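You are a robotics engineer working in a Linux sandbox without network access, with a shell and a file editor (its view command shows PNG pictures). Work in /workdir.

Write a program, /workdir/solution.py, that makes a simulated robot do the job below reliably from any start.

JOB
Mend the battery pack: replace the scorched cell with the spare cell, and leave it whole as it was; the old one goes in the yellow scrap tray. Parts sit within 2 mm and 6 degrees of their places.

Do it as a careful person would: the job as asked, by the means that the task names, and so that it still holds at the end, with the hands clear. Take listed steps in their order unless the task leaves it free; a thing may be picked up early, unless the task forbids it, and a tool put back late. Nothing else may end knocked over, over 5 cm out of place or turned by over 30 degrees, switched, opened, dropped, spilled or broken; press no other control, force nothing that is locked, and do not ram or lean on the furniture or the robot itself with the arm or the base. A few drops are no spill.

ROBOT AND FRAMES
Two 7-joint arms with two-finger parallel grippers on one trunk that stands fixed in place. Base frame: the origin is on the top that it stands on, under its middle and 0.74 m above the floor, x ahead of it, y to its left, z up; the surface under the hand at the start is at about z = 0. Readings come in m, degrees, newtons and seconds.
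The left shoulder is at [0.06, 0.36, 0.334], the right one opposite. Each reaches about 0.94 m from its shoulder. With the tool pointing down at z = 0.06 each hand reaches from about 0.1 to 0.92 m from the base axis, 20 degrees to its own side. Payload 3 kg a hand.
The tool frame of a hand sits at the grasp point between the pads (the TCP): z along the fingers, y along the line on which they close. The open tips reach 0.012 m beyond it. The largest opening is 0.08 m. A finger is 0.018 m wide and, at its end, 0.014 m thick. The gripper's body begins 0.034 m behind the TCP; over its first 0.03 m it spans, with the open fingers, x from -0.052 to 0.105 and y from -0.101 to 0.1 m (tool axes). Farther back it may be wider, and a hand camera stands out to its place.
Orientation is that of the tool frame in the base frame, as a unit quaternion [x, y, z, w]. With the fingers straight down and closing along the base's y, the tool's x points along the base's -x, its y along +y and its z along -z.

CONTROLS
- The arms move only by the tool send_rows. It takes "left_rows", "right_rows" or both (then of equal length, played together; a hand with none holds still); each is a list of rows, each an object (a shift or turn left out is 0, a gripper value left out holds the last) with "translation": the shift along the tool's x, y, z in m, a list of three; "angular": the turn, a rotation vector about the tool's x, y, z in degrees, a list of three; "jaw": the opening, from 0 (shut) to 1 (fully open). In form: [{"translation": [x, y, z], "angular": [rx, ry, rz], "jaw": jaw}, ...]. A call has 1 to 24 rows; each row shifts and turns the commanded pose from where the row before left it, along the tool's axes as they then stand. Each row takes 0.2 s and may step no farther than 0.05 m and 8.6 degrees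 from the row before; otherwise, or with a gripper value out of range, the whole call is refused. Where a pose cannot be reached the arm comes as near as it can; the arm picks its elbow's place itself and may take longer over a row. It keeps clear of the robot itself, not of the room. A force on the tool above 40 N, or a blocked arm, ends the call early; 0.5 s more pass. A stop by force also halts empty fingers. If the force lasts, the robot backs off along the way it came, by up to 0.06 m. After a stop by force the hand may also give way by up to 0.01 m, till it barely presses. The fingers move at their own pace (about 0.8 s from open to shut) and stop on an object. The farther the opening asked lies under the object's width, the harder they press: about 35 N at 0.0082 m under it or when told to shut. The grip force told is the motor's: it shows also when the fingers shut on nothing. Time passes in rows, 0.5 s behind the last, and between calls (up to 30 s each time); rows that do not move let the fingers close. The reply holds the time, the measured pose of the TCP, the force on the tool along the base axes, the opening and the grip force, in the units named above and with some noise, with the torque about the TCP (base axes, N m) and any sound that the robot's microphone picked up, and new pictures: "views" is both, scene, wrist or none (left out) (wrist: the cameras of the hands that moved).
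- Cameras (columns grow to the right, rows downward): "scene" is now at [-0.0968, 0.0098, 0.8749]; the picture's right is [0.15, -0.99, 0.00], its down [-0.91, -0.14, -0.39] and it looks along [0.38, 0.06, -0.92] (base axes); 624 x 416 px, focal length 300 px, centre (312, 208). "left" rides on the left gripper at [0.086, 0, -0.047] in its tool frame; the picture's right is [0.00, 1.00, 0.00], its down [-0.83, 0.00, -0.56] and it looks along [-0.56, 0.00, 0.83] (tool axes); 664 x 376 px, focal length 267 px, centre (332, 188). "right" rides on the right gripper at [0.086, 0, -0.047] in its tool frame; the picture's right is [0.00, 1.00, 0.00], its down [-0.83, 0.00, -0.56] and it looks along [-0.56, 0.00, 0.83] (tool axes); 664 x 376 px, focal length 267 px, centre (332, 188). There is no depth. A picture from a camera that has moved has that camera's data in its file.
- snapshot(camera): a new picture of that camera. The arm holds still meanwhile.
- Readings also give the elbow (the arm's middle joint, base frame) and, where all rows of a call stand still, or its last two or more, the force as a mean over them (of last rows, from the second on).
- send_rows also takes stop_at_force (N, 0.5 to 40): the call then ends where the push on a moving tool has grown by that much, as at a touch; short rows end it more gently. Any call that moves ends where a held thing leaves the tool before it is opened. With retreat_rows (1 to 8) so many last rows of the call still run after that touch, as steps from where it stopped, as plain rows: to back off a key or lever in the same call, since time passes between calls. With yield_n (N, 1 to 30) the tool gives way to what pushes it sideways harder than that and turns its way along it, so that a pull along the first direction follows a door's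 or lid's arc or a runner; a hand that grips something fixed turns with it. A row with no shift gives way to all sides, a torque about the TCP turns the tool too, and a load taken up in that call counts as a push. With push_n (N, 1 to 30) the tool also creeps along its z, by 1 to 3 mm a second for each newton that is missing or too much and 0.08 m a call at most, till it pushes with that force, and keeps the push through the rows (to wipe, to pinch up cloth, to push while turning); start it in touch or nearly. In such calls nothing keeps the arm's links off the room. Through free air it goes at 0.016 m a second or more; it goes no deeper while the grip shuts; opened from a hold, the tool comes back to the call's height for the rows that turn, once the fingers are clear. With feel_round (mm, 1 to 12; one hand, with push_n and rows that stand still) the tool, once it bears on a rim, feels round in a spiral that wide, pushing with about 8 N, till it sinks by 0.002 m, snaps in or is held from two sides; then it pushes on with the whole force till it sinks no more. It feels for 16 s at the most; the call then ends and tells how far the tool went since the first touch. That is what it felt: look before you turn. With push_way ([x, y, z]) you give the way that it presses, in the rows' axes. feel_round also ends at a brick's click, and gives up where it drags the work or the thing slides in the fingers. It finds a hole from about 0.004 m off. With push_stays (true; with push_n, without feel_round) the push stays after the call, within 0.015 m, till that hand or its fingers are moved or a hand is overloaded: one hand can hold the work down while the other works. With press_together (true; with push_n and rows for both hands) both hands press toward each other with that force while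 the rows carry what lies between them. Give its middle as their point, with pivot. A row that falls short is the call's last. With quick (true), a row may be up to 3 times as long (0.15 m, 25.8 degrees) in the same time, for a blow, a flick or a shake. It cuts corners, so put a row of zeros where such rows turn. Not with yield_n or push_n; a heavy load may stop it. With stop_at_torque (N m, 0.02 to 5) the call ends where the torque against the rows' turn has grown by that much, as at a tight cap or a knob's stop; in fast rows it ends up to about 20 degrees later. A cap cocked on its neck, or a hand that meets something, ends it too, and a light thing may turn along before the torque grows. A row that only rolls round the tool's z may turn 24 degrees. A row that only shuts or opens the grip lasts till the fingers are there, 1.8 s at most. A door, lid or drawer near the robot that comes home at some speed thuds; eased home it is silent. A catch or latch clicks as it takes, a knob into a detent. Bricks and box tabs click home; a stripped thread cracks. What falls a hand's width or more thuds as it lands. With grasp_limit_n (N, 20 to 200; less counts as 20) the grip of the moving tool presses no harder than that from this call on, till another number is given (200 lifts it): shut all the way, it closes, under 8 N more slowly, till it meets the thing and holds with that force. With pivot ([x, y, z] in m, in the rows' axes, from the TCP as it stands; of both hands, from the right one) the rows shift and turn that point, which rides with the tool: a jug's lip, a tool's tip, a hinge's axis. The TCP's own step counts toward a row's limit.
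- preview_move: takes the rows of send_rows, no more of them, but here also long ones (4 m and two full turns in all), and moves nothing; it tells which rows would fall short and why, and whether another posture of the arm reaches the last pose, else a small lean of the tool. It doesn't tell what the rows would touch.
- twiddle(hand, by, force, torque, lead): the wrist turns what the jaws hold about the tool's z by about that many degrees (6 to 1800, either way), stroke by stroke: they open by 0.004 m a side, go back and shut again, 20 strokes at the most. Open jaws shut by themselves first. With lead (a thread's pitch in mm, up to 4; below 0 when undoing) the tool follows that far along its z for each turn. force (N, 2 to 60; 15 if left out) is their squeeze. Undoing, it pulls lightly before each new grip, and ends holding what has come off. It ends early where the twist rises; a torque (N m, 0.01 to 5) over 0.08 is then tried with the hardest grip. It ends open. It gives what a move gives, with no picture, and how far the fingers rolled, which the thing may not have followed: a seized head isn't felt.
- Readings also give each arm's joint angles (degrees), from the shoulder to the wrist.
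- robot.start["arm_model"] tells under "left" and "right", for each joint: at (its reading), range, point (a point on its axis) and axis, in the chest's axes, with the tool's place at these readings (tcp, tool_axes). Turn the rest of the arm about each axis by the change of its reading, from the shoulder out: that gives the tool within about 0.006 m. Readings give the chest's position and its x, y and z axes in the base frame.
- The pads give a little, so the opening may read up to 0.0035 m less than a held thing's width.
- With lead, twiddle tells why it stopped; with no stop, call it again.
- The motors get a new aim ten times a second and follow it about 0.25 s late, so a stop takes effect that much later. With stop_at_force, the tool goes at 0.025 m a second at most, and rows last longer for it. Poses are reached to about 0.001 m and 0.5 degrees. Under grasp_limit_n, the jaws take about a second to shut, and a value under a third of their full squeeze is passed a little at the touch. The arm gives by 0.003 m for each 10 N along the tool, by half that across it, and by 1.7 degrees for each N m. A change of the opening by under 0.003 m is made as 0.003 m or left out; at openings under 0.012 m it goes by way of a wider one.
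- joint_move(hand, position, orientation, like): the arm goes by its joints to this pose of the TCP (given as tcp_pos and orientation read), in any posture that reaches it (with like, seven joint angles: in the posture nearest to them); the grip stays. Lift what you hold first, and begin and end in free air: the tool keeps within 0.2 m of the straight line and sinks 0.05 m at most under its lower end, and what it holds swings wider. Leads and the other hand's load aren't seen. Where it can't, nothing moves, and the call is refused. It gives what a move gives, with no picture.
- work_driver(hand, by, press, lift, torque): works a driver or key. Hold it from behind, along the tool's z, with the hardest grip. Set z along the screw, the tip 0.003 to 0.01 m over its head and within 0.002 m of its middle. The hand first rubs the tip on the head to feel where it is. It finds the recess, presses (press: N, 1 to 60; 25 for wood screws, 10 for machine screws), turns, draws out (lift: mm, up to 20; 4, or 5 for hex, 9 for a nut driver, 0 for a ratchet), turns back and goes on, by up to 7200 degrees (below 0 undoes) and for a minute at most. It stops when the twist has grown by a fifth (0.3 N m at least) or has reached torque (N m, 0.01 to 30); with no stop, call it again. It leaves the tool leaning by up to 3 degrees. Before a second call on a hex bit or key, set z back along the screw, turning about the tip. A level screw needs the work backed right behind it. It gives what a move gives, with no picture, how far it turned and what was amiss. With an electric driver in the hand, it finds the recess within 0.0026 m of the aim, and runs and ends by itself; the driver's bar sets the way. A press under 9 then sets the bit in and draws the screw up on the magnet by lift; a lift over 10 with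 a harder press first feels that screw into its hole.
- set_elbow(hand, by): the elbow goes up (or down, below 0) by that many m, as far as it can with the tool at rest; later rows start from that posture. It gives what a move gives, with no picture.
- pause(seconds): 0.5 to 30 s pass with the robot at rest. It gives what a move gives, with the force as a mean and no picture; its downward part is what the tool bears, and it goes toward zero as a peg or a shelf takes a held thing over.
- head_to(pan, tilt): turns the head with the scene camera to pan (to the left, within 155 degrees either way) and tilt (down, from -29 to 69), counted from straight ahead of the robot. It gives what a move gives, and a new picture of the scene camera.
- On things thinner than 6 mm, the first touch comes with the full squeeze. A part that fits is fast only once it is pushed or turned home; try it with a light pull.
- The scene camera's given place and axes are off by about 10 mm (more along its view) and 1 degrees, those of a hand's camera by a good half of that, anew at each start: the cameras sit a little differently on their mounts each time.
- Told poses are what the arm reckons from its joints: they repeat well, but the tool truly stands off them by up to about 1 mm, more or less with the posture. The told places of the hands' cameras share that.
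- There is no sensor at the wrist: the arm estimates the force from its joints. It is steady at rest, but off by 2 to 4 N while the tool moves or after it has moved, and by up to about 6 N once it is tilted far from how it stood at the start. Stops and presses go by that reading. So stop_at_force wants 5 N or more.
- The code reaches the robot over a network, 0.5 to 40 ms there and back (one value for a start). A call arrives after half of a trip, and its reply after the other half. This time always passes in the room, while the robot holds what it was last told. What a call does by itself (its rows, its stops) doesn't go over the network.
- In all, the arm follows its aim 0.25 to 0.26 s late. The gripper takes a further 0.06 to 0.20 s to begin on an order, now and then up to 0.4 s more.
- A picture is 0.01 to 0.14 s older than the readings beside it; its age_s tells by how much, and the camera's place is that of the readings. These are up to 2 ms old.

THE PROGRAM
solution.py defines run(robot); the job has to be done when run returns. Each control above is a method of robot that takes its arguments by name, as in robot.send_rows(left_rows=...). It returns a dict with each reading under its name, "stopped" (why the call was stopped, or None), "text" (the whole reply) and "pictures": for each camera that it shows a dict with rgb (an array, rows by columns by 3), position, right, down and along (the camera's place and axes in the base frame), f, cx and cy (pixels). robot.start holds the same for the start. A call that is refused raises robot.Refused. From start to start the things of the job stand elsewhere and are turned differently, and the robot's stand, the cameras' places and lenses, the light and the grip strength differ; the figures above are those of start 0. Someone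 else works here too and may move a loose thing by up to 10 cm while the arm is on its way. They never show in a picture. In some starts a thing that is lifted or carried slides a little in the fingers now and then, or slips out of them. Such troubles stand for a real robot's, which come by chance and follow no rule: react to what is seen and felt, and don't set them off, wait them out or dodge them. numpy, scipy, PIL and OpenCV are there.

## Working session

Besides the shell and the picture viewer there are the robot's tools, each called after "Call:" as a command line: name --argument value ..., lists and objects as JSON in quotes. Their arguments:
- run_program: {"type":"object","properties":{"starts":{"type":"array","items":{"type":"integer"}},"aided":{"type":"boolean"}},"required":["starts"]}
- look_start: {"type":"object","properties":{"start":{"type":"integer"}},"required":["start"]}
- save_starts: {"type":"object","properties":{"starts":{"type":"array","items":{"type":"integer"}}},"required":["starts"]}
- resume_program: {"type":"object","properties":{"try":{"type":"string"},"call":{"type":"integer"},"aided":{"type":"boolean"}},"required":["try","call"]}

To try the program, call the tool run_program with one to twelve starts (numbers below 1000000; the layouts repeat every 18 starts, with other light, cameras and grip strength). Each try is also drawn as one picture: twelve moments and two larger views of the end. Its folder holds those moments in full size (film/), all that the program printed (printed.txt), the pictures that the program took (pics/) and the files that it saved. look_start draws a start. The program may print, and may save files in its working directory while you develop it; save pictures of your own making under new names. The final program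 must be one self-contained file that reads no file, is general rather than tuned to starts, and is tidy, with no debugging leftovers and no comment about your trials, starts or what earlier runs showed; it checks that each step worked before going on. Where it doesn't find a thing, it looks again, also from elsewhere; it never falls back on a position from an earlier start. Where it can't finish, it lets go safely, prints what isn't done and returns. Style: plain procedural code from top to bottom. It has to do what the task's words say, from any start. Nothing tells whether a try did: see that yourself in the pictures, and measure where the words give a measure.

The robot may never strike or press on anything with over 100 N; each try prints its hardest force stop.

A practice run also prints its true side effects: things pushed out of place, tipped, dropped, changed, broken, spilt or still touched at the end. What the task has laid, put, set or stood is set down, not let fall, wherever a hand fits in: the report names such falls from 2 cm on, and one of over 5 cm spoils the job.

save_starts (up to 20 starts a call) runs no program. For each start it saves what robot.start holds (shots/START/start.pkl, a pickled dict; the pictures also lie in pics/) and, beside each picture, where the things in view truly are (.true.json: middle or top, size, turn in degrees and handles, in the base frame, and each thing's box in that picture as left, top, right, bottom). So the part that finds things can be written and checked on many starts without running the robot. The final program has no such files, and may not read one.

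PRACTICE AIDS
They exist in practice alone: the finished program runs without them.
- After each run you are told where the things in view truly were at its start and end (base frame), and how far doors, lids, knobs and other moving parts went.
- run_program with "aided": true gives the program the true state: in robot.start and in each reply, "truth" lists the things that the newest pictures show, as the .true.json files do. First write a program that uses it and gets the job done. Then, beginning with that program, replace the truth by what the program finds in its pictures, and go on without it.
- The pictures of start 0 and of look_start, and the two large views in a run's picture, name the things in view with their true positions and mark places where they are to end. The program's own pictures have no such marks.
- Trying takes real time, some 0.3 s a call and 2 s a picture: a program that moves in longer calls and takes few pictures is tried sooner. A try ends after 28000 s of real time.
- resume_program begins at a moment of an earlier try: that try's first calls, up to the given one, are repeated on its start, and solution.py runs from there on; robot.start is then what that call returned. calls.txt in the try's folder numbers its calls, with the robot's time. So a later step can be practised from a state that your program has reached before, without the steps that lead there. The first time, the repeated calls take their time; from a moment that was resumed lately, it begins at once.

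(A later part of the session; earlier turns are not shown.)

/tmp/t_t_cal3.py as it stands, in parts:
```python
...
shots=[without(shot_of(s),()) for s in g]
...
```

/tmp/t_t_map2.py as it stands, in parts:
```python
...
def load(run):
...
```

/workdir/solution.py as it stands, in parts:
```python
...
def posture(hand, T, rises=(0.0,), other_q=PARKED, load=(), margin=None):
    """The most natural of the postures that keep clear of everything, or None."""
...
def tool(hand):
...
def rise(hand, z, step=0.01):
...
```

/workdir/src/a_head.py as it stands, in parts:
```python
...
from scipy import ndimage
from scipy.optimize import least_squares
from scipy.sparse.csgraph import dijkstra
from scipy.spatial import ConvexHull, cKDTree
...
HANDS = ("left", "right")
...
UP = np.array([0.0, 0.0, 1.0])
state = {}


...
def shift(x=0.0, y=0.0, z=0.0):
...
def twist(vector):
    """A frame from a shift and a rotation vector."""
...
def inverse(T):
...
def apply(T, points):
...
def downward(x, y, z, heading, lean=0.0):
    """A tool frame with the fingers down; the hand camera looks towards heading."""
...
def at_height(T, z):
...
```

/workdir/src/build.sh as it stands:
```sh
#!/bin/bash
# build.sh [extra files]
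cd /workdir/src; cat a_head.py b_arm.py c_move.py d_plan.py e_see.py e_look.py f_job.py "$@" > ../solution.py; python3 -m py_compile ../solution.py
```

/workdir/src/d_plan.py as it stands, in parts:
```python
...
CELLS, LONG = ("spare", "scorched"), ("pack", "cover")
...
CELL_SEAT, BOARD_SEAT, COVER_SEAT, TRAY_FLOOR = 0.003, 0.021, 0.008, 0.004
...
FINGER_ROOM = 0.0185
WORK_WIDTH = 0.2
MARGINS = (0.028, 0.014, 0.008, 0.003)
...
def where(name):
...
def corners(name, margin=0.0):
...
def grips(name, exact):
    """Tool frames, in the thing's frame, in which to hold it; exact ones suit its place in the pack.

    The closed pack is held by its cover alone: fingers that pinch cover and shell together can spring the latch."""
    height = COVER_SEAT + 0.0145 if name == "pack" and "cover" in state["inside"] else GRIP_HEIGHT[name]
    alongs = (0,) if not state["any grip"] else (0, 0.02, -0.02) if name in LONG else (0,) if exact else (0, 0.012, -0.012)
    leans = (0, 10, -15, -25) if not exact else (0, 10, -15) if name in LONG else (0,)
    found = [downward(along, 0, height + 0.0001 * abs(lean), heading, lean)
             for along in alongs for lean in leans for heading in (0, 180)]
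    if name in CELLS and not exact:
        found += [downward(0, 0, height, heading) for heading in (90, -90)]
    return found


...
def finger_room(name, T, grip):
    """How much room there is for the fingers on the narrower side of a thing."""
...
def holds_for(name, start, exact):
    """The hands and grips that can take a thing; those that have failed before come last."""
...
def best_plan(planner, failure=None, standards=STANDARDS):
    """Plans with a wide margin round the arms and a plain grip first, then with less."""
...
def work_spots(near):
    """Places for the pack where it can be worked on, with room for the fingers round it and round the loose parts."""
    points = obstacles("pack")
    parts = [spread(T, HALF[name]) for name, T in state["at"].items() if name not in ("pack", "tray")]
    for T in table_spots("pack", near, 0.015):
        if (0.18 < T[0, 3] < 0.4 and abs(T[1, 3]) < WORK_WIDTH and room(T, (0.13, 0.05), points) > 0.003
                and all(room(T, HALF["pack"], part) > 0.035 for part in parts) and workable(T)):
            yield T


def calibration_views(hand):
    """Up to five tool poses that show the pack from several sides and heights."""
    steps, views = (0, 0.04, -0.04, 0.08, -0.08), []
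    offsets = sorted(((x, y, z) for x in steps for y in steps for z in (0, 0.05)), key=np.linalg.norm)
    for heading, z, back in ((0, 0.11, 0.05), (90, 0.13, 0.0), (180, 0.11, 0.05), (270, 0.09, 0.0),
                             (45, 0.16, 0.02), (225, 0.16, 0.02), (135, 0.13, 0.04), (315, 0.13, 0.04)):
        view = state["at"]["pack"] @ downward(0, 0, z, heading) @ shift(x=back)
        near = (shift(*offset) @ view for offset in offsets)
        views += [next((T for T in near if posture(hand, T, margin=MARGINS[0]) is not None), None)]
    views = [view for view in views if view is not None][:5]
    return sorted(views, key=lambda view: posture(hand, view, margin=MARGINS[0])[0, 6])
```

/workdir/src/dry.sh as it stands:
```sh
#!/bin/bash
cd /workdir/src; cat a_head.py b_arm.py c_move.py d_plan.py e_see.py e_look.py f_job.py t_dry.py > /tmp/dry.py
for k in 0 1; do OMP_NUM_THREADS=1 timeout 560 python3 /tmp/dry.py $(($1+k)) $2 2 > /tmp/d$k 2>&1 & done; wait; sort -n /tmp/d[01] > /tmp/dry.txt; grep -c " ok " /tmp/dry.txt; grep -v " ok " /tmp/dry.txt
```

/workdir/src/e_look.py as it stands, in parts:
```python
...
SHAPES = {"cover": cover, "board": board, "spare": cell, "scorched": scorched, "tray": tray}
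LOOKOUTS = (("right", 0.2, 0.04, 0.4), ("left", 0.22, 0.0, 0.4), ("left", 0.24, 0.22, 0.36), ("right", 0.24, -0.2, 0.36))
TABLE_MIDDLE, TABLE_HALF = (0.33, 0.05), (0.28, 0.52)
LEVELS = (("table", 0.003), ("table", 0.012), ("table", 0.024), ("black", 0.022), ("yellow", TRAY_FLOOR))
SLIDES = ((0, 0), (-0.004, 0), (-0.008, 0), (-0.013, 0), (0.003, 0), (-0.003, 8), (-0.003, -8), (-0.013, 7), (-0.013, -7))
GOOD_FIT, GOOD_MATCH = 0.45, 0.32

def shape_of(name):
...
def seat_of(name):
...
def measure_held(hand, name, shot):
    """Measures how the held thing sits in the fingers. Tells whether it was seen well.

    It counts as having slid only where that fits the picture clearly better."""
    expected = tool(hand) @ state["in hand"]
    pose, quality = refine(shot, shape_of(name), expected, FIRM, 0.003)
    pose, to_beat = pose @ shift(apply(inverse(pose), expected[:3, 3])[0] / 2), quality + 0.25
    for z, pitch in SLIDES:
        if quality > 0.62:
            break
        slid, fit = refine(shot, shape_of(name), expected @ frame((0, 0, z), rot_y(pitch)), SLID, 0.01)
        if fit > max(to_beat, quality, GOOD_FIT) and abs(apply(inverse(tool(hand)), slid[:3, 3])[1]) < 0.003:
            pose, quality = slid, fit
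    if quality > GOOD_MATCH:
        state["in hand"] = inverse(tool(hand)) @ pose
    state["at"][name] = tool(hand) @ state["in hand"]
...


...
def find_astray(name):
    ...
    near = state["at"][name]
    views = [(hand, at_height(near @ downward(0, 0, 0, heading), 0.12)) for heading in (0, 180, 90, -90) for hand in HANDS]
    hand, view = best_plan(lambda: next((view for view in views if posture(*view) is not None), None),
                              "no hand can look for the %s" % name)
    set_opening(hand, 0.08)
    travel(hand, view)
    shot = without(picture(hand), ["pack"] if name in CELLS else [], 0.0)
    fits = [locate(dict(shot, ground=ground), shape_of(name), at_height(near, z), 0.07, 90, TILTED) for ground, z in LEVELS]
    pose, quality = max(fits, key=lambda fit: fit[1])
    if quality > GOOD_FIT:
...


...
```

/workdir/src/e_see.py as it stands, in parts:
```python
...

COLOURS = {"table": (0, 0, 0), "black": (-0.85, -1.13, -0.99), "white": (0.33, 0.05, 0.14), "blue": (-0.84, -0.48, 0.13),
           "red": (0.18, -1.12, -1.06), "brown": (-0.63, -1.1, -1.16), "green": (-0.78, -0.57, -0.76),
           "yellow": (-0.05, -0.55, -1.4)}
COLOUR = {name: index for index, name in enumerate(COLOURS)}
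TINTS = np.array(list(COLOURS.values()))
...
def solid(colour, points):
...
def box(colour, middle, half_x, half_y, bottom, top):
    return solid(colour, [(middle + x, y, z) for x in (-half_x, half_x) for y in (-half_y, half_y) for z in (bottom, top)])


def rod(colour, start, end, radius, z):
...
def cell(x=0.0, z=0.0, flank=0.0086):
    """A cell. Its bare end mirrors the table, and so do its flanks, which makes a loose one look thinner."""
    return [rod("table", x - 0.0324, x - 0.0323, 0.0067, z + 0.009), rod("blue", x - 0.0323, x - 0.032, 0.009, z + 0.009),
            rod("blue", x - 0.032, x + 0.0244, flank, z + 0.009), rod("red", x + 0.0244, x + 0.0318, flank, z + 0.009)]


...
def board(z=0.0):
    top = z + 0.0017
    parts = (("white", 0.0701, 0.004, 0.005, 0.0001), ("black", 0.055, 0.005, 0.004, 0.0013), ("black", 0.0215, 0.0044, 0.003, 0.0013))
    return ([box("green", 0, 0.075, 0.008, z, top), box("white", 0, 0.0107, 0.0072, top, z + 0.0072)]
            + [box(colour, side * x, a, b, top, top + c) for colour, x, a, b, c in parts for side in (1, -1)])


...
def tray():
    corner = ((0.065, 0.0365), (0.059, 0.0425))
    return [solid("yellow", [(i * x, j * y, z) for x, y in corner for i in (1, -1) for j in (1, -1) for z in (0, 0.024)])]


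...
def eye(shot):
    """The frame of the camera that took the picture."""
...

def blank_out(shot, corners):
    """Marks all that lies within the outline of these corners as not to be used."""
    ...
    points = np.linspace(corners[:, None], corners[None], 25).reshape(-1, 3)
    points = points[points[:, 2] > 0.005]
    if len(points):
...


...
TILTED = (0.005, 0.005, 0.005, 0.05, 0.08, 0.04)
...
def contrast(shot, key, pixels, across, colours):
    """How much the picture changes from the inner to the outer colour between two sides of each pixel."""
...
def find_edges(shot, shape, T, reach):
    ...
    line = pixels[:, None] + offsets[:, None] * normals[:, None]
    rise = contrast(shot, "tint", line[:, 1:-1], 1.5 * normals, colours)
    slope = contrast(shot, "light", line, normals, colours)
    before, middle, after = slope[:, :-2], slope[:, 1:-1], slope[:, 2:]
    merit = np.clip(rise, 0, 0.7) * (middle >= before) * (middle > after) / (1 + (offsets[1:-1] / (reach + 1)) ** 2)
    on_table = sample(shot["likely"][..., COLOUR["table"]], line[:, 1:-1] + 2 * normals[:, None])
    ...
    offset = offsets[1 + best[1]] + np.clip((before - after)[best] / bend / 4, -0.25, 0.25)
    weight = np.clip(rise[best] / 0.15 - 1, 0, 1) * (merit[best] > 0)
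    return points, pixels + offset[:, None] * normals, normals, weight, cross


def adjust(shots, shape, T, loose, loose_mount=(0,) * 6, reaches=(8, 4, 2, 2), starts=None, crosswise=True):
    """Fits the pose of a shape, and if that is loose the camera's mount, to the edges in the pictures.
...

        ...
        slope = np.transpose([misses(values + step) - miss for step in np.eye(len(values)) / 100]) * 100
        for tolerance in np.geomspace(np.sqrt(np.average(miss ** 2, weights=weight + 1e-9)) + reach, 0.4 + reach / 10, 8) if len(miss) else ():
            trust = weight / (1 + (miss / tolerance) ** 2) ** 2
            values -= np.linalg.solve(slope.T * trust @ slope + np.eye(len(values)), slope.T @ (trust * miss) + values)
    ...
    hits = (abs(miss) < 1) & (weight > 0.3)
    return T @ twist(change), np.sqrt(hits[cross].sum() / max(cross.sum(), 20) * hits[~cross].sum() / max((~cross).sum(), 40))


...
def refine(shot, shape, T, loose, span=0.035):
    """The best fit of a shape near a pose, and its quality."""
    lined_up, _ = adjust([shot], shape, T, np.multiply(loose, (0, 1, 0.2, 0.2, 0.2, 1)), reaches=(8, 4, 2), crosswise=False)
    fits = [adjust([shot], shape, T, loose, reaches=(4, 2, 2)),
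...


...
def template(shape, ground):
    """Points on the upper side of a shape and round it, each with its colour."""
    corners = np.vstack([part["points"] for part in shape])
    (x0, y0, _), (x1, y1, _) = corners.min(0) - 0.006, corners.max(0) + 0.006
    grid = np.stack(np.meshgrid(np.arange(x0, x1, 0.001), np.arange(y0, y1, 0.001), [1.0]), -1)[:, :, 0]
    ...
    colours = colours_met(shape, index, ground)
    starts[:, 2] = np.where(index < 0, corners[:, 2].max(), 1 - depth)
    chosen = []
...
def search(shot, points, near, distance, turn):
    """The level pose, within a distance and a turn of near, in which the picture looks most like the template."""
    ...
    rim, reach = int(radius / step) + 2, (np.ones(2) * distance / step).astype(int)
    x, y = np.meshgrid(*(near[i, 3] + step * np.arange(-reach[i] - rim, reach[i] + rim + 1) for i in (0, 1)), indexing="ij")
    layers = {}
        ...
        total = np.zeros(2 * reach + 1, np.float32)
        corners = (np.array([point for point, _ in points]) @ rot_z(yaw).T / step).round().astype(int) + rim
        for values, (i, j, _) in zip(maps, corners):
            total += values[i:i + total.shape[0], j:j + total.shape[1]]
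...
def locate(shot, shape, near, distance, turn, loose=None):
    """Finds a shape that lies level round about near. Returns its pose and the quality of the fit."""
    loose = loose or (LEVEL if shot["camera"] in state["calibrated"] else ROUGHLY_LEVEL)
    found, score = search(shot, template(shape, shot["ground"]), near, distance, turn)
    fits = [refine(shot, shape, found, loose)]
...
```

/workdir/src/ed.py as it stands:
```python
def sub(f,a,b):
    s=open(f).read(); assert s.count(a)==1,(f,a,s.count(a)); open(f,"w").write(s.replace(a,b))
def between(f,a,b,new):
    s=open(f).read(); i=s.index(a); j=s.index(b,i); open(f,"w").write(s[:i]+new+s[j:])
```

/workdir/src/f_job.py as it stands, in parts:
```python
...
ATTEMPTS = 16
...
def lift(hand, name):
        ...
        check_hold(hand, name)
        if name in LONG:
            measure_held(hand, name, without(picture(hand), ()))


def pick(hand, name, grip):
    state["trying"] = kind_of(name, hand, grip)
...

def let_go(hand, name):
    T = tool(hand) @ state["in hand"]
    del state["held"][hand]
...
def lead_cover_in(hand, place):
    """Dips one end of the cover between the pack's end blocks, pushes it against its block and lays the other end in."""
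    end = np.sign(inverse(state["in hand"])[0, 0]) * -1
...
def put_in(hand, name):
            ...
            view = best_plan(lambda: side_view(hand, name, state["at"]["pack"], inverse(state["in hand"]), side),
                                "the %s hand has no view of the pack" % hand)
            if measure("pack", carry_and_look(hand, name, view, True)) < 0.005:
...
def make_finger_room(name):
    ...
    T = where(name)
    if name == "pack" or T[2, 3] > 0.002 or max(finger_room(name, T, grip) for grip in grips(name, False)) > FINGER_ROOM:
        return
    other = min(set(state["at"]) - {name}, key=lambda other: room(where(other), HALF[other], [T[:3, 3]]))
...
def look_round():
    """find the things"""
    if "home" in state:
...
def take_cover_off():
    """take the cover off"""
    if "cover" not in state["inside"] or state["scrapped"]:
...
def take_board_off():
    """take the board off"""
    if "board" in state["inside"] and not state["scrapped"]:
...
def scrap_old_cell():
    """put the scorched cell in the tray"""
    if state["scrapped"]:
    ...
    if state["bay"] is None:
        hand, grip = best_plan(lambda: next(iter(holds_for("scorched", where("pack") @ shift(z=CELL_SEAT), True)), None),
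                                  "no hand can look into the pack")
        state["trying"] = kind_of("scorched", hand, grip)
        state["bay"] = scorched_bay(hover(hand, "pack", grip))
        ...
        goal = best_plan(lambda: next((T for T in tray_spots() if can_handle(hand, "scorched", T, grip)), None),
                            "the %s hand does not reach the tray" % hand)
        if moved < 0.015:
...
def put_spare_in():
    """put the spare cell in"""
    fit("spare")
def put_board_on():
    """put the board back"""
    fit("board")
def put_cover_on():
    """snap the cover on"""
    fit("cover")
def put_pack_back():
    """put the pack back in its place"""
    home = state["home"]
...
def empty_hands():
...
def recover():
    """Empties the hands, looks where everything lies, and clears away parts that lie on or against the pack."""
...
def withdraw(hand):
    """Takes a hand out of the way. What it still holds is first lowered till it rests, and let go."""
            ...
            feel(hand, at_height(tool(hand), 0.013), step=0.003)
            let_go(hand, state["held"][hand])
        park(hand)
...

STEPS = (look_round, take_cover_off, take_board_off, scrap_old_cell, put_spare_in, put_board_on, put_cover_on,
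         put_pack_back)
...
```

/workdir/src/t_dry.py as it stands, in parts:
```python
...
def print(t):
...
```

```bash
cd /workdir/src; ./build.sh; cat > lint.py <<'EOF'
import ast, re, sys
src = open("/workdir/solution.py").read(); tree = ast.parse(src)
loads = {n.id for n in ast.walk(tree) if isinstance(n, ast.Name) and isinstance(n.ctx, ast.Load)}
for n in tree.body:
    names = [n.name] if isinstance(n, (ast.FunctionDef, ast.ClassDef)) else [a.asname or a.name for a in n.names] if isinstance(n, (ast.Import, ast.ImportFrom)) else [x.id for x in ast.walk(n) if isinstance(x, ast.Name) and isinstance(x.ctx, ast.Store)]
    for x in names:
        if x not in loads and x not in ("run", "_"): print("unused", x)
top = {n.name for n in tree.body if isinstance(n, ast.FunctionDef)}
for f in ast.walk(tree):
    if isinstance(f, ast.FunctionDef):
        l = {n.id for n in ast.walk(f) if isinstance(n, ast.Name) and isinstance(n.ctx, ast.Load)}
        s = {n.id for n in ast.walk(f) if isinstance(n, ast.Name) and isinstance(n.ctx, ast.Store)} | {a.arg for a in f.args.args}
        if s - l - {"_"}: print(f.name, "unused local", s - l - {"_"})
        if s & top: print(f.name, "shadows", s & top)
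for i, line in enumerate(src.split("\n"), 1):
    if len(line) > 120: print(i, len(line), line.strip()[:60])
import tokenize, io
stack = []; last = 0
for t in tokenize.generate_tokens(io.StringIO(src).readline):
    if t.type in (tokenize.NL, tokenize.COMMENT): continue
    if stack and t.start[0] != last and t.start[1] != stack[-1][0] + 1 and not stack[-1][1].rstrip().endswith(("(", "[")): print("indent", t.start[0], t.start[1], stack[-1][0] + 1)
    last = t.end[0]
    if t.type == tokenize.OP and t.string in "([{": stack.append((t.start[1], t.line))
    if t.type == tokenize.OP and t.string in ")]}": stack.pop()
print(len(src.split("\n")), "lines")
EOF
python3 lint.py
```

```text
unused least_squares
blank_out shadows {'corners'}
find_edges shadows {'rise'}
template shadows {'corners'}
search shadows {'corners'}
locate unused local {'score'}
measure_held shadows {'fit'}
let_go unused local {'name'}
486 123 alongs = (0,) if not state["any grip"] else (0, 0.02, -0.02)
699 121 COLOURS = {"table": (0, 0, 0), "black": (-0.85, -1.13, -0.99
717 123 return solid(colour, [(middle + x, y, z) for x in (-half_x, 
727 122 return [rod("table", x - 0.0324, x - 0.0323, 0.0067, z + 0.0
738 135 parts = (("white", 0.0701, 0.004, 0.005, 0.0001), ("black", 
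765 122 return [solid("yellow", [(i * x, j * y, z) for x, y in corne
938 143 for tolerance in np.geomspace(np.sqrt(np.average(miss ** 2, 
944 126 return T @ twist(change), np.sqrt(hits[cross].sum() / max(cr
959 124 lined_up, _ = adjust([shot], shape, T, np.multiply(loose, (0
995 124 x, y = np.meshgrid(*(near[i, 3] + step * np.arange(-reach[i]
1033 121 LOOKOUTS = (("right", 0.2, 0.04, 0.4), ("left", 0.22, 0.0, 0
1036 122 SLIDES = ((0, 0), (-0.004, 0), (-0.008, 0), (-0.013, 0), (0.
1181 123 views = [(hand, at_height(near @ downward(0, 0, 0, heading),
1187 124 fits = [locate(dict(shot, ground=ground), shape_of(name), at
1393 121 """Dips one end of the cover between the pack's end blocks, 
1444 121 if name == "pack" or T[2, 3] > 0.002 or max(finger_room(name
1577 121 hand, grip = best_plan(lambda: next(iter(holds_for("scorched
1688 125 "margin": MARGINS[0], "any grip": False, "mount": {hand: np.
indent 679 16 12
indent 1183 30 27
indent 1417 32 29
indent 1578 34 31
indent 1588 28 25
1709 lines
```

```bash
cd /workdir/src; python3 - <<'EOF'
from ed import *
sub("a_head.py", "from scipy.optimize import least_squares\n", "")
sub("a_head.py", '''state = {}
''', '''state = {}  # what is known of the robot and the things; run() fills it
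''')
sub("d_plan.py", '''    alongs = (0,) if not state["any grip"] else (0, 0.02, -0.02) if name in LONG else (0,) if exact else (0, 0.012, -0.012)
    leans = (0, 10, -15, -25) if not exact else (0, 10, -15) if name in LONG else (0,)
''', '''    if name in LONG:
        alongs, leans = (0, 0.02, -0.02), (0, 10, -15) if exact else (0, 10, -15, -25)
    else:
        alongs, leans = ((0,), (0,)) if exact else ((0, 0.012, -0.012), (0, 10, -15, -25))
''')
sub("d_plan.py", '''             for along in alongs for lean in leans for heading in (0, 180)]''', '''             for along in (alongs if state["any grip"] else (0,)) for lean in leans for heading in (0, 180)]''')
sub("d_plan.py", '''    for heading, z, back in ((0, 0.11, 0.05), (90, 0.13, 0.0), (180, 0.11, 0.05), (270, 0.09, 0.0),''', '''    for heading, z, back in ((0, 0.11, 0.05), (90, 0.13, 0.0), (180, 0.11, 0.05), (270, 0.09, 0.0),''')
sub("d_plan.py", '''        if (0.18 < T[0, 3] < 0.4 and abs(T[1, 3]) < WORK_WIDTH and''', '''        if (0.18 < T[0, 3] < 0.4 and abs(T[1, 3]) < WORK_WIDTH and''')
between("e_see.py", "COLOURS = {", "COLOUR = {", '''COLOURS = {"table": (0, 0, 0), "black": (-0.85, -1.13, -0.99), "white": (0.33, 0.05, 0.14),
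           "blue": (-0.84, -0.48, 0.13), "red": (0.18, -1.12, -1.06), "brown": (-0.63, -1.1, -1.16),
           "green": (-0.78, -0.57, -0.76), "yellow": (-0.05, -0.55, -1.4)}
''')
sub("e_see.py", '''    return solid(colour, [(middle + x, y, z) for x in (-half_x, half_x) for y in (-half_y, half_y) for z in (bottom, top)])''',
'''    return solid(colour, [(middle + x, y, z)
                          for x in (-half_x, half_x) for y in (-half_y, half_y) for z in (bottom, top)])''')
sub("e_see.py", '''    return [rod("table", x - 0.0324, x - 0.0323, 0.0067, z + 0.009), rod("blue", x - 0.0323, x - 0.032, 0.009, z + 0.009),
            rod("blue", x - 0.032, x + 0.0244, flank, z + 0.009), rod("red", x + 0.0244, x + 0.0318, flank, z + 0.009)]''',
'''    axis = z + 0.009
    return [rod("table", x - 0.0324, x - 0.0323, 0.0067, axis), rod("blue", x - 0.0323, x - 0.032, 0.009, axis),
            rod("blue", x - 0.032, x + 0.0244, flank, axis), rod("red", x + 0.0244, x + 0.0318, flank, axis)]''')
sub("e_see.py", '''("black", 0.055, 0.005, 0.004, 0.0013), ("black", 0.0215''', '''("black", 0.055, 0.005, 0.004, 0.0013),
             ("black", 0.0215''')
sub("e_see.py", '''    return [solid("yellow", [(i * x, j * y, z) for x, y in corner for i in (1, -1) for j in (1, -1) for z in (0, 0.024)])]''',
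'''    return [solid("yellow", [(i * x, j * y, z)
                             for x, y in corner for i in (1, -1) for j in (1, -1) for z in (0, 0.024)])]''')
sub("e_see.py", '''        for tolerance in np.geomspace(np.sqrt(np.average(miss ** 2, weights=weight + 1e-9)) + reach, 0.4 + reach / 10, 8) if len(miss) else ():
''', '''        scatter = np.sqrt((weight * miss ** 2).sum() / (weight.sum() + 1e-9))
        for tolerance in np.geomspace(scatter + reach, 0.4 + reach / 10, 8):
''')
sub("e_see.py", '''    return T @ twist(change), np.sqrt(hits[cross].sum() / max(cross.sum(), 20) * hits[~cross].sum() / max((~cross).sum(), 40))''',
'''    across, along = hits[cross].sum() / max(cross.sum(), 20), hits[~cross].sum() / max((~cross).sum(), 40)
    return T @ twist(change), np.sqrt(across * along)''')
sub("e_see.py", '''    lined_up, _ = adjust([shot], shape, T, np.multiply(loose, (0, 1, 0.2, 0.2, 0.2, 1)), reaches=(8, 4, 2), crosswise=False)''',
'''    sideways = np.multiply(loose, (0, 1, 0.2, 0.2, 0.2, 1))
    lined_up, _ = adjust([shot], shape, T, sideways, reaches=(8, 4, 2), crosswise=False)''')
sub("e_see.py", '''    x, y = np.meshgrid(*(near[i, 3] + step * np.arange(-reach[i] - rim, reach[i] + rim + 1) for i in (0, 1)), indexing="ij")''',
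'''    lines = [near[i, 3] + step * np.arange(-reach[i] - rim, reach[i] + rim + 1) for i in (0, 1)]
    x, y = np.meshgrid(*lines, indexing="ij")''')
between("e_see.py", "def blank_out(", "    points = points[points", '''def blank_out(shot, tips):
    """Marks all that lies within the outline of these points as not to be used."""
    tips = apply(inverse(eye(shot)), tips)
    points = np.linspace(tips[:, None], tips[None], 25).reshape(-1, 3)
''')
s = open("e_see.py").read()
s = s.replace("    rise = contrast(", "    change = contrast(").replace("np.clip(rise, 0, 0.7)", "np.clip(change, 0, 0.7)").replace("np.clip(rise[best]", "np.clip(change[best]")
s = s.replace('''    corners = np.vstack([part["points"] for part in shape])
    (x0, y0, _), (x1, y1, _) = corners.min(0) - 0.006, corners.max(0) + 0.006''', '''    tips = np.vstack([part["points"] for part in shape])
    (x0, y0, _), (x1, y1, _) = tips.min(0) - 0.006, tips.max(0) + 0.006''').replace("corners[:, 2].max(), 1 - depth", "tips[:, 2].max(), 1 - depth")
s = s.replace("        corners = (np.array([point", "        offsets = (np.array([point").replace("zip(maps, corners)", "zip(maps, offsets)")
s = s.replace("    found, score = search(shot, template(shape", "    found, _ = search(shot, template(shape")
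open("e_see.py", "w").write(s)
sub("e_look.py", '''LOOKOUTS = (("right", 0.2, 0.04, 0.4), ("left", 0.22, 0.0, 0.4), ("left", 0.24, 0.22, 0.36), ("right", 0.24, -0.2, 0.36))''',
'''LOOKOUTS = (("right", 0.2, 0.04, 0.4), ("left", 0.22, 0.0, 0.4),
            ("left", 0.24, 0.22, 0.36), ("right", 0.24, -0.2, 0.36))''')
sub("e_look.py", '''(0.003, 0), (-0.003, 8),''', '''(0.003, 0),
          (-0.003, 8),''')
sub("e_look.py", '''    views = [(hand, at_height(near @ downward(0, 0, 0, heading), 0.12)) for heading in (0, 180, 90, -90) for hand in HANDS]
    hand, view = best_plan(lambda: next((view for view in views if posture(*view) is not None), None),
                              "no hand can look for the %s" % name)''', '''    views = [(hand, at_height(near @ downward(0, 0, 0, heading), 0.12))
             for heading in (0, 180, 90, -90) for hand in HANDS]
    hand, view = best_plan(lambda: next((view for view in views if posture(*view) is not None), None),
                           "no hand can look for the %s" % name)''')
sub("e_look.py", '''    fits = [locate(dict(shot, ground=ground), shape_of(name), at_height(near, z), 0.07, 90, TILTED) for ground, z in LEVELS]''',
'''    fits = [locate(dict(shot, ground=ground), shape_of(name), at_height(near, z), 0.07, 90, TILTED)
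            for ground, z in LEVELS]''')
sub("e_look.py", '''        slid, fit = refine(''', '''        slid, rival = refine(''')
sub("e_look.py", '''        if fit > max(to_beat''', '''        if rival > max(to_beat''')
sub("e_look.py", '''pose, quality = slid, fit''', '''pose, quality = slid, rival''')
sub("f_job.py", '''"""Dips one end of the cover between the pack's end blocks, pushes it against its block and lays the other end in."""''',
'''"""Dips one end of the cover between the end blocks, pushes it against its block and lays the other end in."""''')
sub("f_job.py", '''    if name == "pack" or T[2, 3] > 0.002 or max(finger_room(name, T, grip) for grip in grips(name, False)) > FINGER_ROOM:
''', '''    if name == "pack" or T[2, 3] > 0.002 or any(finger_room(name, T, g) > FINGER_ROOM for g in grips(name, False)):
''')
sub("f_job.py", '''        hand, grip = best_plan(lambda: next(iter(holds_for("scorched", where("pack") @ shift(z=CELL_SEAT), True)), None),
                                  "no hand can look into the pack")
''', '''        middle = where("pack") @ shift(z=CELL_SEAT)
        hand, grip = best_plan(lambda: holds_for("scorched", middle, True) or None, "no hand can look into the pack")[0]
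''')
sub("f_job.py", '''                                "the %s hand has no view''', '''                             "the %s hand has no view''')
sub("f_job.py", '''                            "the %s hand does not reach the tray''', '''                         "the %s hand does not reach the tray''')
sub("f_job.py", '''def let_go(hand, name):
    T =''', '''def let_go(hand):
    """Opens the fingers and lifts them clear. Returns where the thing was let go."""
    T =''')
s = open("f_job.py").read()
s = s.replace("let_go(hand, name)", "let_go(hand)").replace('let_go(hand, state["held"][hand])', "let_go(hand)")
for doc in ("find the things", "take the cover off", "take the board off", "put the scorched cell in the tray", "put the pack back in its place"):
    assert s.count('    """%s"""\n' % doc) == 1
    s = s.replace('    """%s"""\n' % doc, "")
for doc in ("put the spare cell in", "put the board back", "snap the cover on"):
    s = s.replace('    """%s"""\n' % doc, "")
open("f_job.py", "w").write(s)
i = s.index("STEPS = (")
open("f_job.py", "w").write(s[:i] + '''STEPS = (("find the things", look_round),
         ("take the cover off", take_cover_off),
         ("take the board off", take_board_off),
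         ("put the scorched cell in the tray", scrap_old_cell),
         ("put the spare cell in", put_spare_in),
         ("put the board back", put_board_on),
         ("snap the cover on", put_cover_on),
         ("put the pack back in its place", put_pack_back))


def run(robot):
    """Goes through the steps, each of which is skipped once it is done. After trouble it clears up and starts over."""
    state.clear()
    state.update({"robot": robot, "reply": robot.start, "chance": np.random.default_rng(0),
                  "mount": {hand: np.eye(4) for hand in HANDS}, "calibrated": set(),
                  "margin": MARGINS[0], "any grip": False, "failed": [],
                  "at": {}, "inside": {name: seat_of(name) for name in ("cover", "board")}, "held": {}, "astray": set(),
                  "latched": True, "bay": None, "scrapped": False, "made room": False})
    state["aim"] = {hand: tool(hand) for hand in HANDS}
    done = 0
    for attempt in range(ATTEMPTS):
        try:
            if attempt:
                recover()
            for done, (_, step) in enumerate(STEPS):
                step()
            print("The pack is mended.")
            break
        except (Trouble, robot.Refused) as trouble:
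            print("While about to %s: %s." % (STEPS[done][0], trouble))
    else:
        print("Not done: %s." % "; ".join(words for words, _ in STEPS[done:]))
        with contextlib.suppress(Trouble, robot.Refused):
            empty_hands()
    for hand in HANDS:
        withdraw(hand)
''')
EOF
./build.sh; python3 lint.py; sed -n 676,682p ../solution.py
```

```text
indent 680 16 12
1723 lines
    points = obstacles("pack")
    parts = [spread(T, HALF[name]) for name, T in state["at"].items() if name not in ("pack", "tray")]
    for T in table_spots("pack", near, 0.015):
        if (0.18 < T[0, 3] < 0.4 and abs(T[1, 3]) < WORK_WIDTH and room(T, (0.13, 0.05), points) > 0.003
                and all(room(T, HALF["pack"], part) > 0.035 for part in parts) and workable(T)):
            yield T
```

```bash
cd /workdir; python3 - <<'EOF'
import pickle,glob,numpy as np
for d in sorted(glob.glob("runs/03[148]_start*")):
    S=pickle.load(open(d+"/shots.pkl","rb")); out={}
    for s in S:
        T={t["name"]:t for t in s["truth"]}
        p=T.get("battery pack shell")
        if not p or not s["state"].get("scrapped"): continue
        for n,k in (("spare cell","spare"),("protection board","board"),("pack cover","cover")):
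            if n in T and k in s["inside"] and "pack" not in s["held"].values():
                a=np.radians(p["yaw"]); v=np.subtract(T[n]["centre"],p["centre"])*1000
                out[k]="%s %4.1f %4.1f %4.1f %3.0f"%(k,v[0]*np.cos(a)+v[1]*np.sin(a),-v[0]*np.sin(a)+v[1]*np.cos(a),v[2],(T[n]["yaw"]-p["yaw"]+180)%360-180)
    print(d[5:]," | ".join(out.values()))
print(S[-1]["truth"][0])
EOF
```

```text
031_start81 spare  1.0  0.2 -4.0   0 | board -0.2  1.0  9.0   0 | cover -0.0  0.0  4.0   0
031_start82 spare -0.0  0.0 -4.0   0 | board  1.3 -0.6  9.0  -1 | cover -0.0  0.0  4.0   0
031_start83 spare  0.4 -0.9 -4.0   0 | board -0.9 -0.4  9.0   0 | cover -0.0  0.0  4.0   0
031_start85 spare  1.0  0.2 -4.0   0
031_start86 spare  0.1 -1.0 -4.0   0 | board -0.0  0.0  9.0   0 | cover -0.0  0.0  4.0   0
031_start87 spare -0.1 -1.0 -4.0   0 | board  0.0  0.0  9.0   0 | cover  0.0  0.0  4.0   0
031_start93 
031_start95 spare -0.9 -0.3 -4.0   0 | board -0.0  0.0  9.0   0 | cover -0.0  0.0  4.0   0
034_start90 spare  0.6  0.8 -4.0   0 | board  0.0  0.0  9.0   1 | cover  0.0  0.0  4.0   0
034_start91 
034_start92 
034_start93 spare -0.9  1.1 -4.0   0 | board  0.0  0.0  9.0   0 | cover  0.0  0.0  4.0   0
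034_start94 spare -0.0  0.0 -4.0   0 | board  0.1 -1.0  9.0   0 | cover -0.0  0.0  4.0   0
034_start96 
034_start97 spare  0.2 -1.0 -4.0   0 | board -0.0  0.0  9.0   1 | cover -0.0  0.0  4.0   0
034_start98 spare  1.0  0.1 -4.0   0 | board -0.0  0.0  9.0  -1 | cover -0.0  0.0  4.0   0
038_start100 spare  0.3 -1.0 -4.0   0 | board  0.0  0.0  9.0   0 | cover -0.0  0.0  4.0   0
038_start101 spare  0.4 -0.9 -4.0   0 | board -0.0  0.0  9.0   0 | cover -0.0  0.0  4.0   0
038_start103 spare -1.0 -0.2 -4.0   0 | board -1.2  0.8  9.0   0 | cover -0.0  0.0  4.0   0
038_start104 spare -1.1  0.9 -4.0   0 | board -0.1  1.0  9.0   0 | cover -0.0  0.0  4.0   0
038_start105 spare -1.1 -0.8 -4.0   0 | board  0.0  0.0  9.0   0 | cover  0.0  0.0  4.0   0
038_start111 spare -1.0  1.0 -4.0   0 | board  0.0  0.0  9.0   0 | cover -0.0  0.0  4.0   0
038_start113 spare  0.9  0.4 -4.0   0 | board -0.0  0.0  9.0   0 | cover -0.0  0.0  4.0   0
038_start99 spare -1.0 -0.2 -4.0   1 | board -0.2  1.0  9.0   0 | cover -0.0  0.0  4.0   0
{'name': 'battery pack shell', 'centre': [0.319, 0.076, 0.016], 'size': [0.26, 0.034, 0.031], 'yaw': -102.0, 'tilt': 0, 'foot_top_z': [0.0, 0.031]}
```

```bash
cd /workdir/src; ./build.sh; md5sum ../solution.py; grep -c "truth\|open(" ../solution.py; ./dry.sh 200 212 | cut -c1-200
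```

```text
d77e27d4d15a1930d5f6a46795eeacfc  ../solution.py
0
12
```

Call:
run_program --starts '[1000,1001,1002,1003,1004,1005,1006,1007,1008,1009,1010,1011]'

```text
start 1000: the program ran to its end; ended at 340 s after 208 calls; force stops 0; side effects: none; picture: runs/041_start1000/film.png
truly, at the start (base frame, m): battery pack shell middle [0.144, 0.029, 0.016], turned -108.0 degrees; spare cell middle [0.301, 0.091, 0.009], turned -134.0 degrees; pack cover middle [0.144, 0.029, 0.02], turned -108.0 degrees; scrap top [0.311, -0.064, 0.004], turned -77.0 degrees; leaflet middle [0.518, 0.101, 0.133], turned -90.0 degrees; yellow scrap tray middle [0.311, -0.064, 0.013], turned -77.0 degrees; spare cell rest middle [0.278, -0.215, 0.003], turned -90.0 degrees
truly, at the end (base frame, m): battery pack shell middle [0.159, 0.037, 0.016], turned -108.0 degrees; lithium cell middle [0.182, 0.105, 0.012], turned -108.0 degrees; spare cell middle [0.159, 0.037, 0.012], turned -108.0 degrees; lithium cell middle [0.136, -0.031, 0.012], turned -108.0 degrees; protection board middle [0.159, 0.036, 0.025], turned -108.0 degrees; pack cover middle [0.159, 0.037, 0.02], turned -108.0 degrees; scorched cell middle [0.31, -0.062, 0.013], turned -76.0 degrees; scrap top [0.311, -0.064, 0.004], turned -77.0 degrees
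The pack is mended.

start 1001: the program ran to its end; ended at 347 s after 215 calls; force stops 0; side effects: none; picture: runs/041_start1001/film.png
truly, at the start (base frame, m): battery pack shell middle [0.171, 0.087, 0.016], turned -115.0 degrees; spare cell middle [0.291, -0.034, 0.009], turned 119.0 degrees; pack cover middle [0.171, 0.087, 0.02], turned -115.0 degrees; scrap top [0.316, 0.196, 0.004], turned -95.0 degrees; leaflet middle [0.602, 0.145, 0.133], turned -85.0 degrees; spare cell rest middle [0.278, -0.115, 0.003], turned -90.0 degrees; yellow scrap tray middle [0.316, 0.196, 0.013], turned -95.0 degrees
truly, at the end (base frame, m): battery pack shell middle [0.169, 0.086, 0.016], turned -115.0 degrees; spare cell middle [0.17, 0.086, 0.012], turned -115.0 degrees; pack cover middle [0.169, 0.086, 0.02], turned -115.0 degrees; scorched cell middle [0.32, 0.2, 0.013], turned -93.0 degrees; scrap top [0.316, 0.196, 0.004], turned -95.0 degrees
The pack is mended.

start 1002: the program ran to its end; ended at 277 s after 182 calls; force stops 0; side effects: none; picture: runs/041_start1002/film.png
truly, at the start (base frame, m): battery pack shell middle [0.277, 0.078, 0.016], turned -113.0 degrees; pack cover middle [0.277, 0.078, 0.02], turned -113.0 degrees; scrap top [0.312, 0.337, 0.004], turned -73.0 degrees; leaflet middle [0.515, 0.217, 0.133], turned -94.0 degrees; yellow scrap tray middle [0.312, 0.337, 0.013], turned -73.0 degrees
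truly, at the end (base frame, m): battery pack shell middle [0.277, 0.076, 0.016], turned -113.0 degrees; lithium cell middle [0.305, 0.142, 0.012], turned -113.0 degrees; spare cell middle [0.276, 0.076, 0.012], turned -113.0 degrees; lithium cell middle [0.249, 0.009, 0.012], turned -113.0 degrees; protection board middle [0.276, 0.075, 0.025], turned -113.0 degrees; pack cover middle [0.277, 0.076, 0.02], turned -113.0 degrees; scorched cell middle [0.312, 0.339, 0.013], turned -75.0 degrees; scrap top [0.312, 0.337, 0.004], turned -73.0 degrees; leaflet middle [0.515, 0.217, 0.133], turned -94.0 degrees
The pack is mended.

start 1003: the program ran to its end; ended at 325 s after 199 calls; force stops 0; side effects: none; picture: runs/041_start1003/film.png
truly, at the start (base frame, m): battery pack shell middle [0.201, 0.1, 0.016], turned -102.0 degrees; spare cell middle [0.181, -0.101, 0.009], turned 155.0 degrees; pack cover middle [0.201, 0.1, 0.02], turned -102.0 degrees; scrap top [0.382, 0.089, 0.004], turned 146.0 degrees; leaflet middle [0.616, 0.066, 0.133], turned -92.0 degrees; yellow scrap tray middle [0.382, 0.089, 0.013], turned 146.0 degrees; spare cell rest middle [0.278, -0.115, 0.003], turned -90.0 degrees
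truly, at the end (base frame, m): battery pack shell middle [0.231, 0.099, 0.016], turned -102.0 degrees; lithium cell middle [0.246, 0.17, 0.012], turned -102.0 degrees; spare cell middle [0.231, 0.099, 0.012], turned -101.0 degrees; lithium cell middle [0.216, 0.029, 0.012], turned -102.0 degrees; pack cover middle [0.231, 0.099, 0.02], turned -102.0 degrees; scorched cell middle [0.381, 0.089, 0.013], turned -35.0 degrees; scrap top [0.382, 0.089, 0.004], turned 146.0 degrees
The pack is mended.

start 1004: the program ran to its end; ended at 294 s after 188 calls; force stops 0; side effects: none; picture: runs/041_start1004/film.png
truly, at the start (base frame, m): battery pack shell middle [0.177, 0.094, 0.016], turned -94.0 degrees; spare cell middle [0.312, 0.16, 0.009], turned 164.0 degrees; pack cover middle [0.177, 0.094, 0.02], turned -94.0 degrees; scrap top [0.231, 0.347, 0.004], turned -85.0 degrees; leaflet middle [0.522, 0.143, 0.133], turned -74.0 degrees; yellow scrap tray middle [0.231, 0.347, 0.013], turned -85.0 degrees; spare cell rest middle [0.228, -0.115, 0.003], turned -90.0 degrees
truly, at the end (base frame, m): battery pack shell middle [0.209, 0.076, 0.016], turned -94.0 degrees; lithium cell middle [0.203, 0.005, 0.012], turned -94.0 degrees; protection board middle [0.21, 0.076, 0.025], turned -94.0 degrees; pack cover middle [0.209, 0.076, 0.02], turned -94.0 degrees; scorched cell middle [0.24, 0.327, 0.013], turned 11.0 degrees; scrap top [0.231, 0.347, 0.004], turned -85.0 degrees
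The pack is mended.

start 1005: the program ran to its end; ended at 332 s after 236 calls; force stops 0; side effects: none; picture: runs/041_start1005/film.png
truly, at the start (base frame, m): battery pack shell middle [0.339, -0.033, 0.016], turned -101.0 degrees; spare cell middle [0.228, -0.008, 0.009], turned 113.0 degrees; pack cover middle [0.339, -0.033, 0.02], turned -101.0 degrees; leaflet middle [0.514, -0.013, 0.133], turned -90.0 degrees; yellow scrap tray middle [0.193, 0.176, 0.013], turned -85.0 degrees
truly, at the end (base frame, m): battery pack shell middle [0.311, -0.019, 0.016], turned -81.0 degrees; lithium cell middle [0.299, 0.052, 0.012], turned -80.0 degrees; spare cell middle [0.31, -0.019, 0.012], turned -81.0 degrees; lithium cell middle [0.322, -0.09, 0.012], turned -81.0 degrees; protection board middle [0.102, -0.193, 0.004], turned -80.0 degrees; pack cover middle [0.289, 0.26, 0.012], turned -81.0 degrees
While about to put the board back: the board has moved.
While about to put the board back: no hand can take the board to a free place.
While about to put the board back: no hand can take the board to a free place.
While about to put the board back: no hand can take the board to a free place.
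While about to put the board back: no hand can take the board to a free place.
While about to put the board back: no hand can take the board to a free place.
While about to put the board back: no hand can take the board to a free place.
While about to put the board back: no hand can take the board to a free place.
While about to put the board back: no hand can take the board to a free place.
While about to put the board back: no hand can take the board to a free place.
While about to put the board back: no hand can take the board to a free place.
While about to put the board back: no hand can take the board to a free place.
While about to put the board back: no hand can take the board to a free place.
While about to put the board back: no hand can take the board to a free place.
While about to put the board back: no hand can take the board to a free place.
While about to put the board back: no hand can take the board to a free place.
Not done: put the board back; snap the cover on; put the pack back in its place.

start 1006: the program ran to its end; ended at 275 s after 175 calls; force stops 0; side effects: none; picture: runs/041_start1006/film.png
truly, at the start (base frame, m): battery pack shell middle [0.295, -0.022, 0.016], turned -109.0 degrees; spare cell middle [0.157, -0.13, 0.009], turned -138.0 degrees; pack cover middle [0.295, -0.022, 0.02], turned -109.0 degrees; scrap top [0.173, 0.261, 0.004], turned -76.0 degrees; leaflet middle [0.518, 0.083, 0.133], turned -94.0 degrees
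truly, at the end (base frame, m): battery pack shell middle [0.3, -0.025, 0.016], turned -109.0 degrees; lithium cell middle [0.323, 0.043, 0.012], turned -109.0 degrees; spare cell middle [0.299, -0.024, 0.012], turned -109.0 degrees; lithium cell middle [0.277, -0.093, 0.012], turned -109.0 degrees; protection board middle [0.3, -0.025, 0.025], turned -109.0 degrees; pack cover middle [0.3, -0.025, 0.02], turned -109.0 degrees; scorched cell middle [0.178, 0.242, 0.013], turned -17.0 degrees; scrap top [0.173, 0.261, 0.004], turned -76.0 degrees
The pack is mended.

start 1007: the program ran to its end; ended at 250 s after 169 calls; force stops 0; side effects: none; picture: runs/041_start1007/film.png
truly, at the start (base frame, m): battery pack shell middle [0.308, 0.036, 0.016], turned -155.0 degrees; spare cell middle [0.198, -0.192, 0.009], turned -163.0 degrees; pack cover middle [0.308, 0.036, 0.02], turned -155.0 degrees; scrap top [0.34, 0.252, 0.004], turned -69.0 degrees; leaflet middle [0.582, 0.15, 0.133], turned -82.0 degrees; yellow scrap tray middle [0.34, 0.252, 0.013], turned -69.0 degrees
truly, at the end (base frame, m): battery pack shell middle [0.305, 0.036, 0.016], turned -154.0 degrees; pack cover middle [0.305, 0.036, 0.02], turned -154.0 degrees; scorched cell middle [0.335, 0.25, 0.013], turned -70.0 degrees; scrap top [0.34, 0.252, 0.004], turned -69.0 degrees
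The pack is mended.

start 1008: the program ran to its end; ended at 254 s after 171 calls; force stops 0; side effects: none; picture: runs/041_start1008/film.png
truly, at the start (base frame, m): battery pack shell middle [0.283, 0.005, 0.016], turned -53.0 degrees; spare cell middle [0.214, -0.267, 0.009], turned 174.0 degrees; pack cover middle [0.283, 0.005, 0.02], turned -53.0 degrees; scrap top [0.285, 0.25, 0.004], turned -52.0 degrees; leaflet middle [0.532, 0.058, 0.133], turned -91.0 degrees; spare cell rest middle [0.278, -0.165, 0.003], turned -90.0 degrees; yellow scrap tray middle [0.285, 0.25, 0.013], turned -52.0 degrees
truly, at the end (base frame, m): battery pack shell middle [0.285, 0.002, 0.016], turned -53.0 degrees; pack cover middle [0.285, 0.002, 0.02], turned -53.0 degrees; scorched cell middle [0.288, 0.255, 0.013], turned -53.0 degrees; scrap top [0.285, 0.25, 0.004], turned -52.0 degrees
The pack is mended.

start 1009: the program ran to its end; ended at 273 s after 175 calls; force stops 0; side effects: none; picture: runs/041_start1009/film.png
truly, at the start (base frame, m): battery pack shell middle [0.266, -0.022, 0.016], turned -131.0 degrees; spare cell middle [0.227, -0.298, 0.009], turned -157.0 degrees; pack cover middle [0.266, -0.022, 0.02], turned -131.0 degrees; scrap top [0.223, 0.217, 0.004], turned -106.0 degrees; leaflet middle [0.51, -0.051, 0.133], turned -95.0 degrees; spare cell rest middle [0.278, -0.215, 0.003], turned -90.0 degrees; yellow scrap tray middle [0.223, 0.217, 0.013], turned -106.0 degrees
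truly, at the end (base frame, m): battery pack shell middle [0.267, -0.028, 0.016], turned -131.0 degrees; pack cover middle [0.267, -0.028, 0.02], turned -131.0 degrees; scorched cell middle [0.226, 0.213, 0.013], turned -16.0 degrees; scrap top [0.223, 0.217, 0.004], turned -106.0 degrees
The pack is mended.

start 1010: the program ran to its end; ended at 268 s after 171 calls; force stops 0; side effects: none; picture: runs/041_start1010/film.png
truly, at the start (base frame, m): battery pack shell middle [0.246, 0.094, 0.016], turned -128.0 degrees; spare cell middle [0.228, -0.081, 0.009], turned -92.0 degrees; pack cover middle [0.246, 0.094, 0.02], turned -128.0 degrees; leaflet middle [0.516, 0.156, 0.133], turned -80.0 degrees; yellow scrap tray middle [0.238, 0.299, 0.013], turned -78.0 degrees
truly, at the end (base frame, m): battery pack shell middle [0.243, 0.094, 0.016], turned -127.0 degrees; pack cover middle [0.243, 0.094, 0.02], turned -127.0 degrees; scorched cell middle [0.239, 0.278, 0.013], turned -47.0 degrees
The pack is mended.

start 1011: the program ran to its end; ended at 338 s after 222 calls; force stops 0; side effects: none; picture: runs/041_start1011/film.png
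truly, at the start (base frame, m): battery pack shell middle [0.18, 0.144, 0.016], turned -82.0 degrees; spare cell middle [0.197, -0.076, 0.009], turned 177.0 degrees; pack cover middle [0.18, 0.144, 0.02], turned -82.0 degrees; scrap top [0.346, 0.118, 0.004], turned -163.0 degrees; leaflet middle [0.586, 0.096, 0.133], turned -104.0 degrees; yellow scrap tray middle [0.346, 0.118, 0.013], turned -163.0 degrees; spare cell rest middle [0.278, -0.115, 0.003], turned -90.0 degrees
truly, at the end (base frame, m): battery pack shell middle [0.181, 0.143, 0.016], turned -92.0 degrees; lithium cell middle [0.183, 0.216, 0.012], turned -92.0 degrees; spare cell middle [0.18, 0.144, 0.012], turned -92.0 degrees; lithium cell middle [0.179, 0.072, 0.012], turned -92.0 degrees; protection board middle [0.18, 0.143, 0.025], turned -92.0 degrees; pack cover middle [0.181, 0.143, 0.02], turned -92.0 degrees; scorched cell middle [0.344, 0.12, 0.013], turned -164.0 degrees; scrap top [0.346, 0.118, 0.004], turned -163.0 degrees
The pack is mended.
```

View /workdir/runs/041_start1005/film.png

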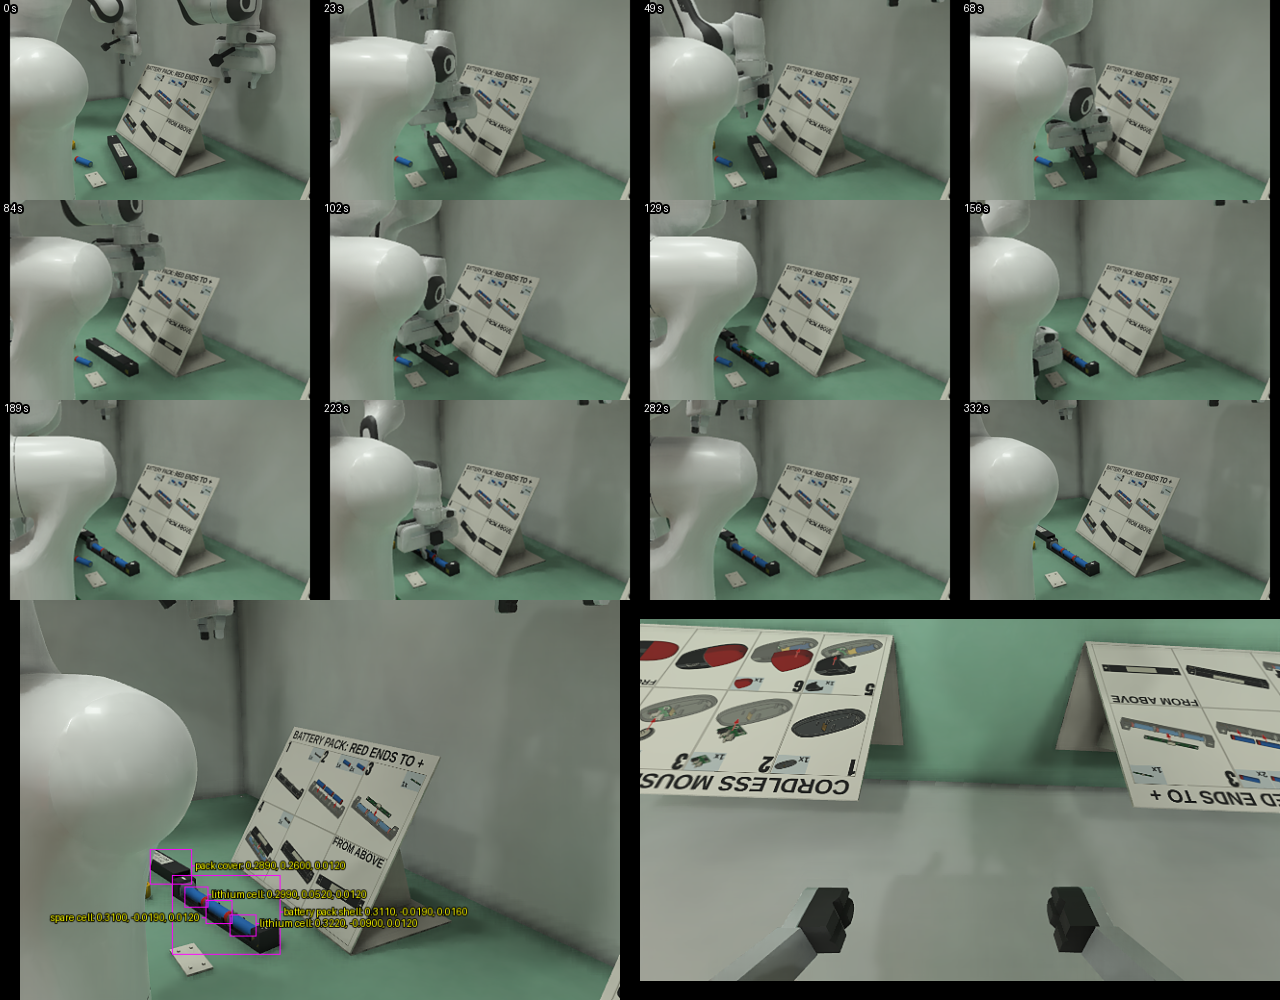

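```bash
cd /workdir/src; cp ../solution.py old/solution_041.py; ./build.sh z_debug.py
```

```text
(no output)
```

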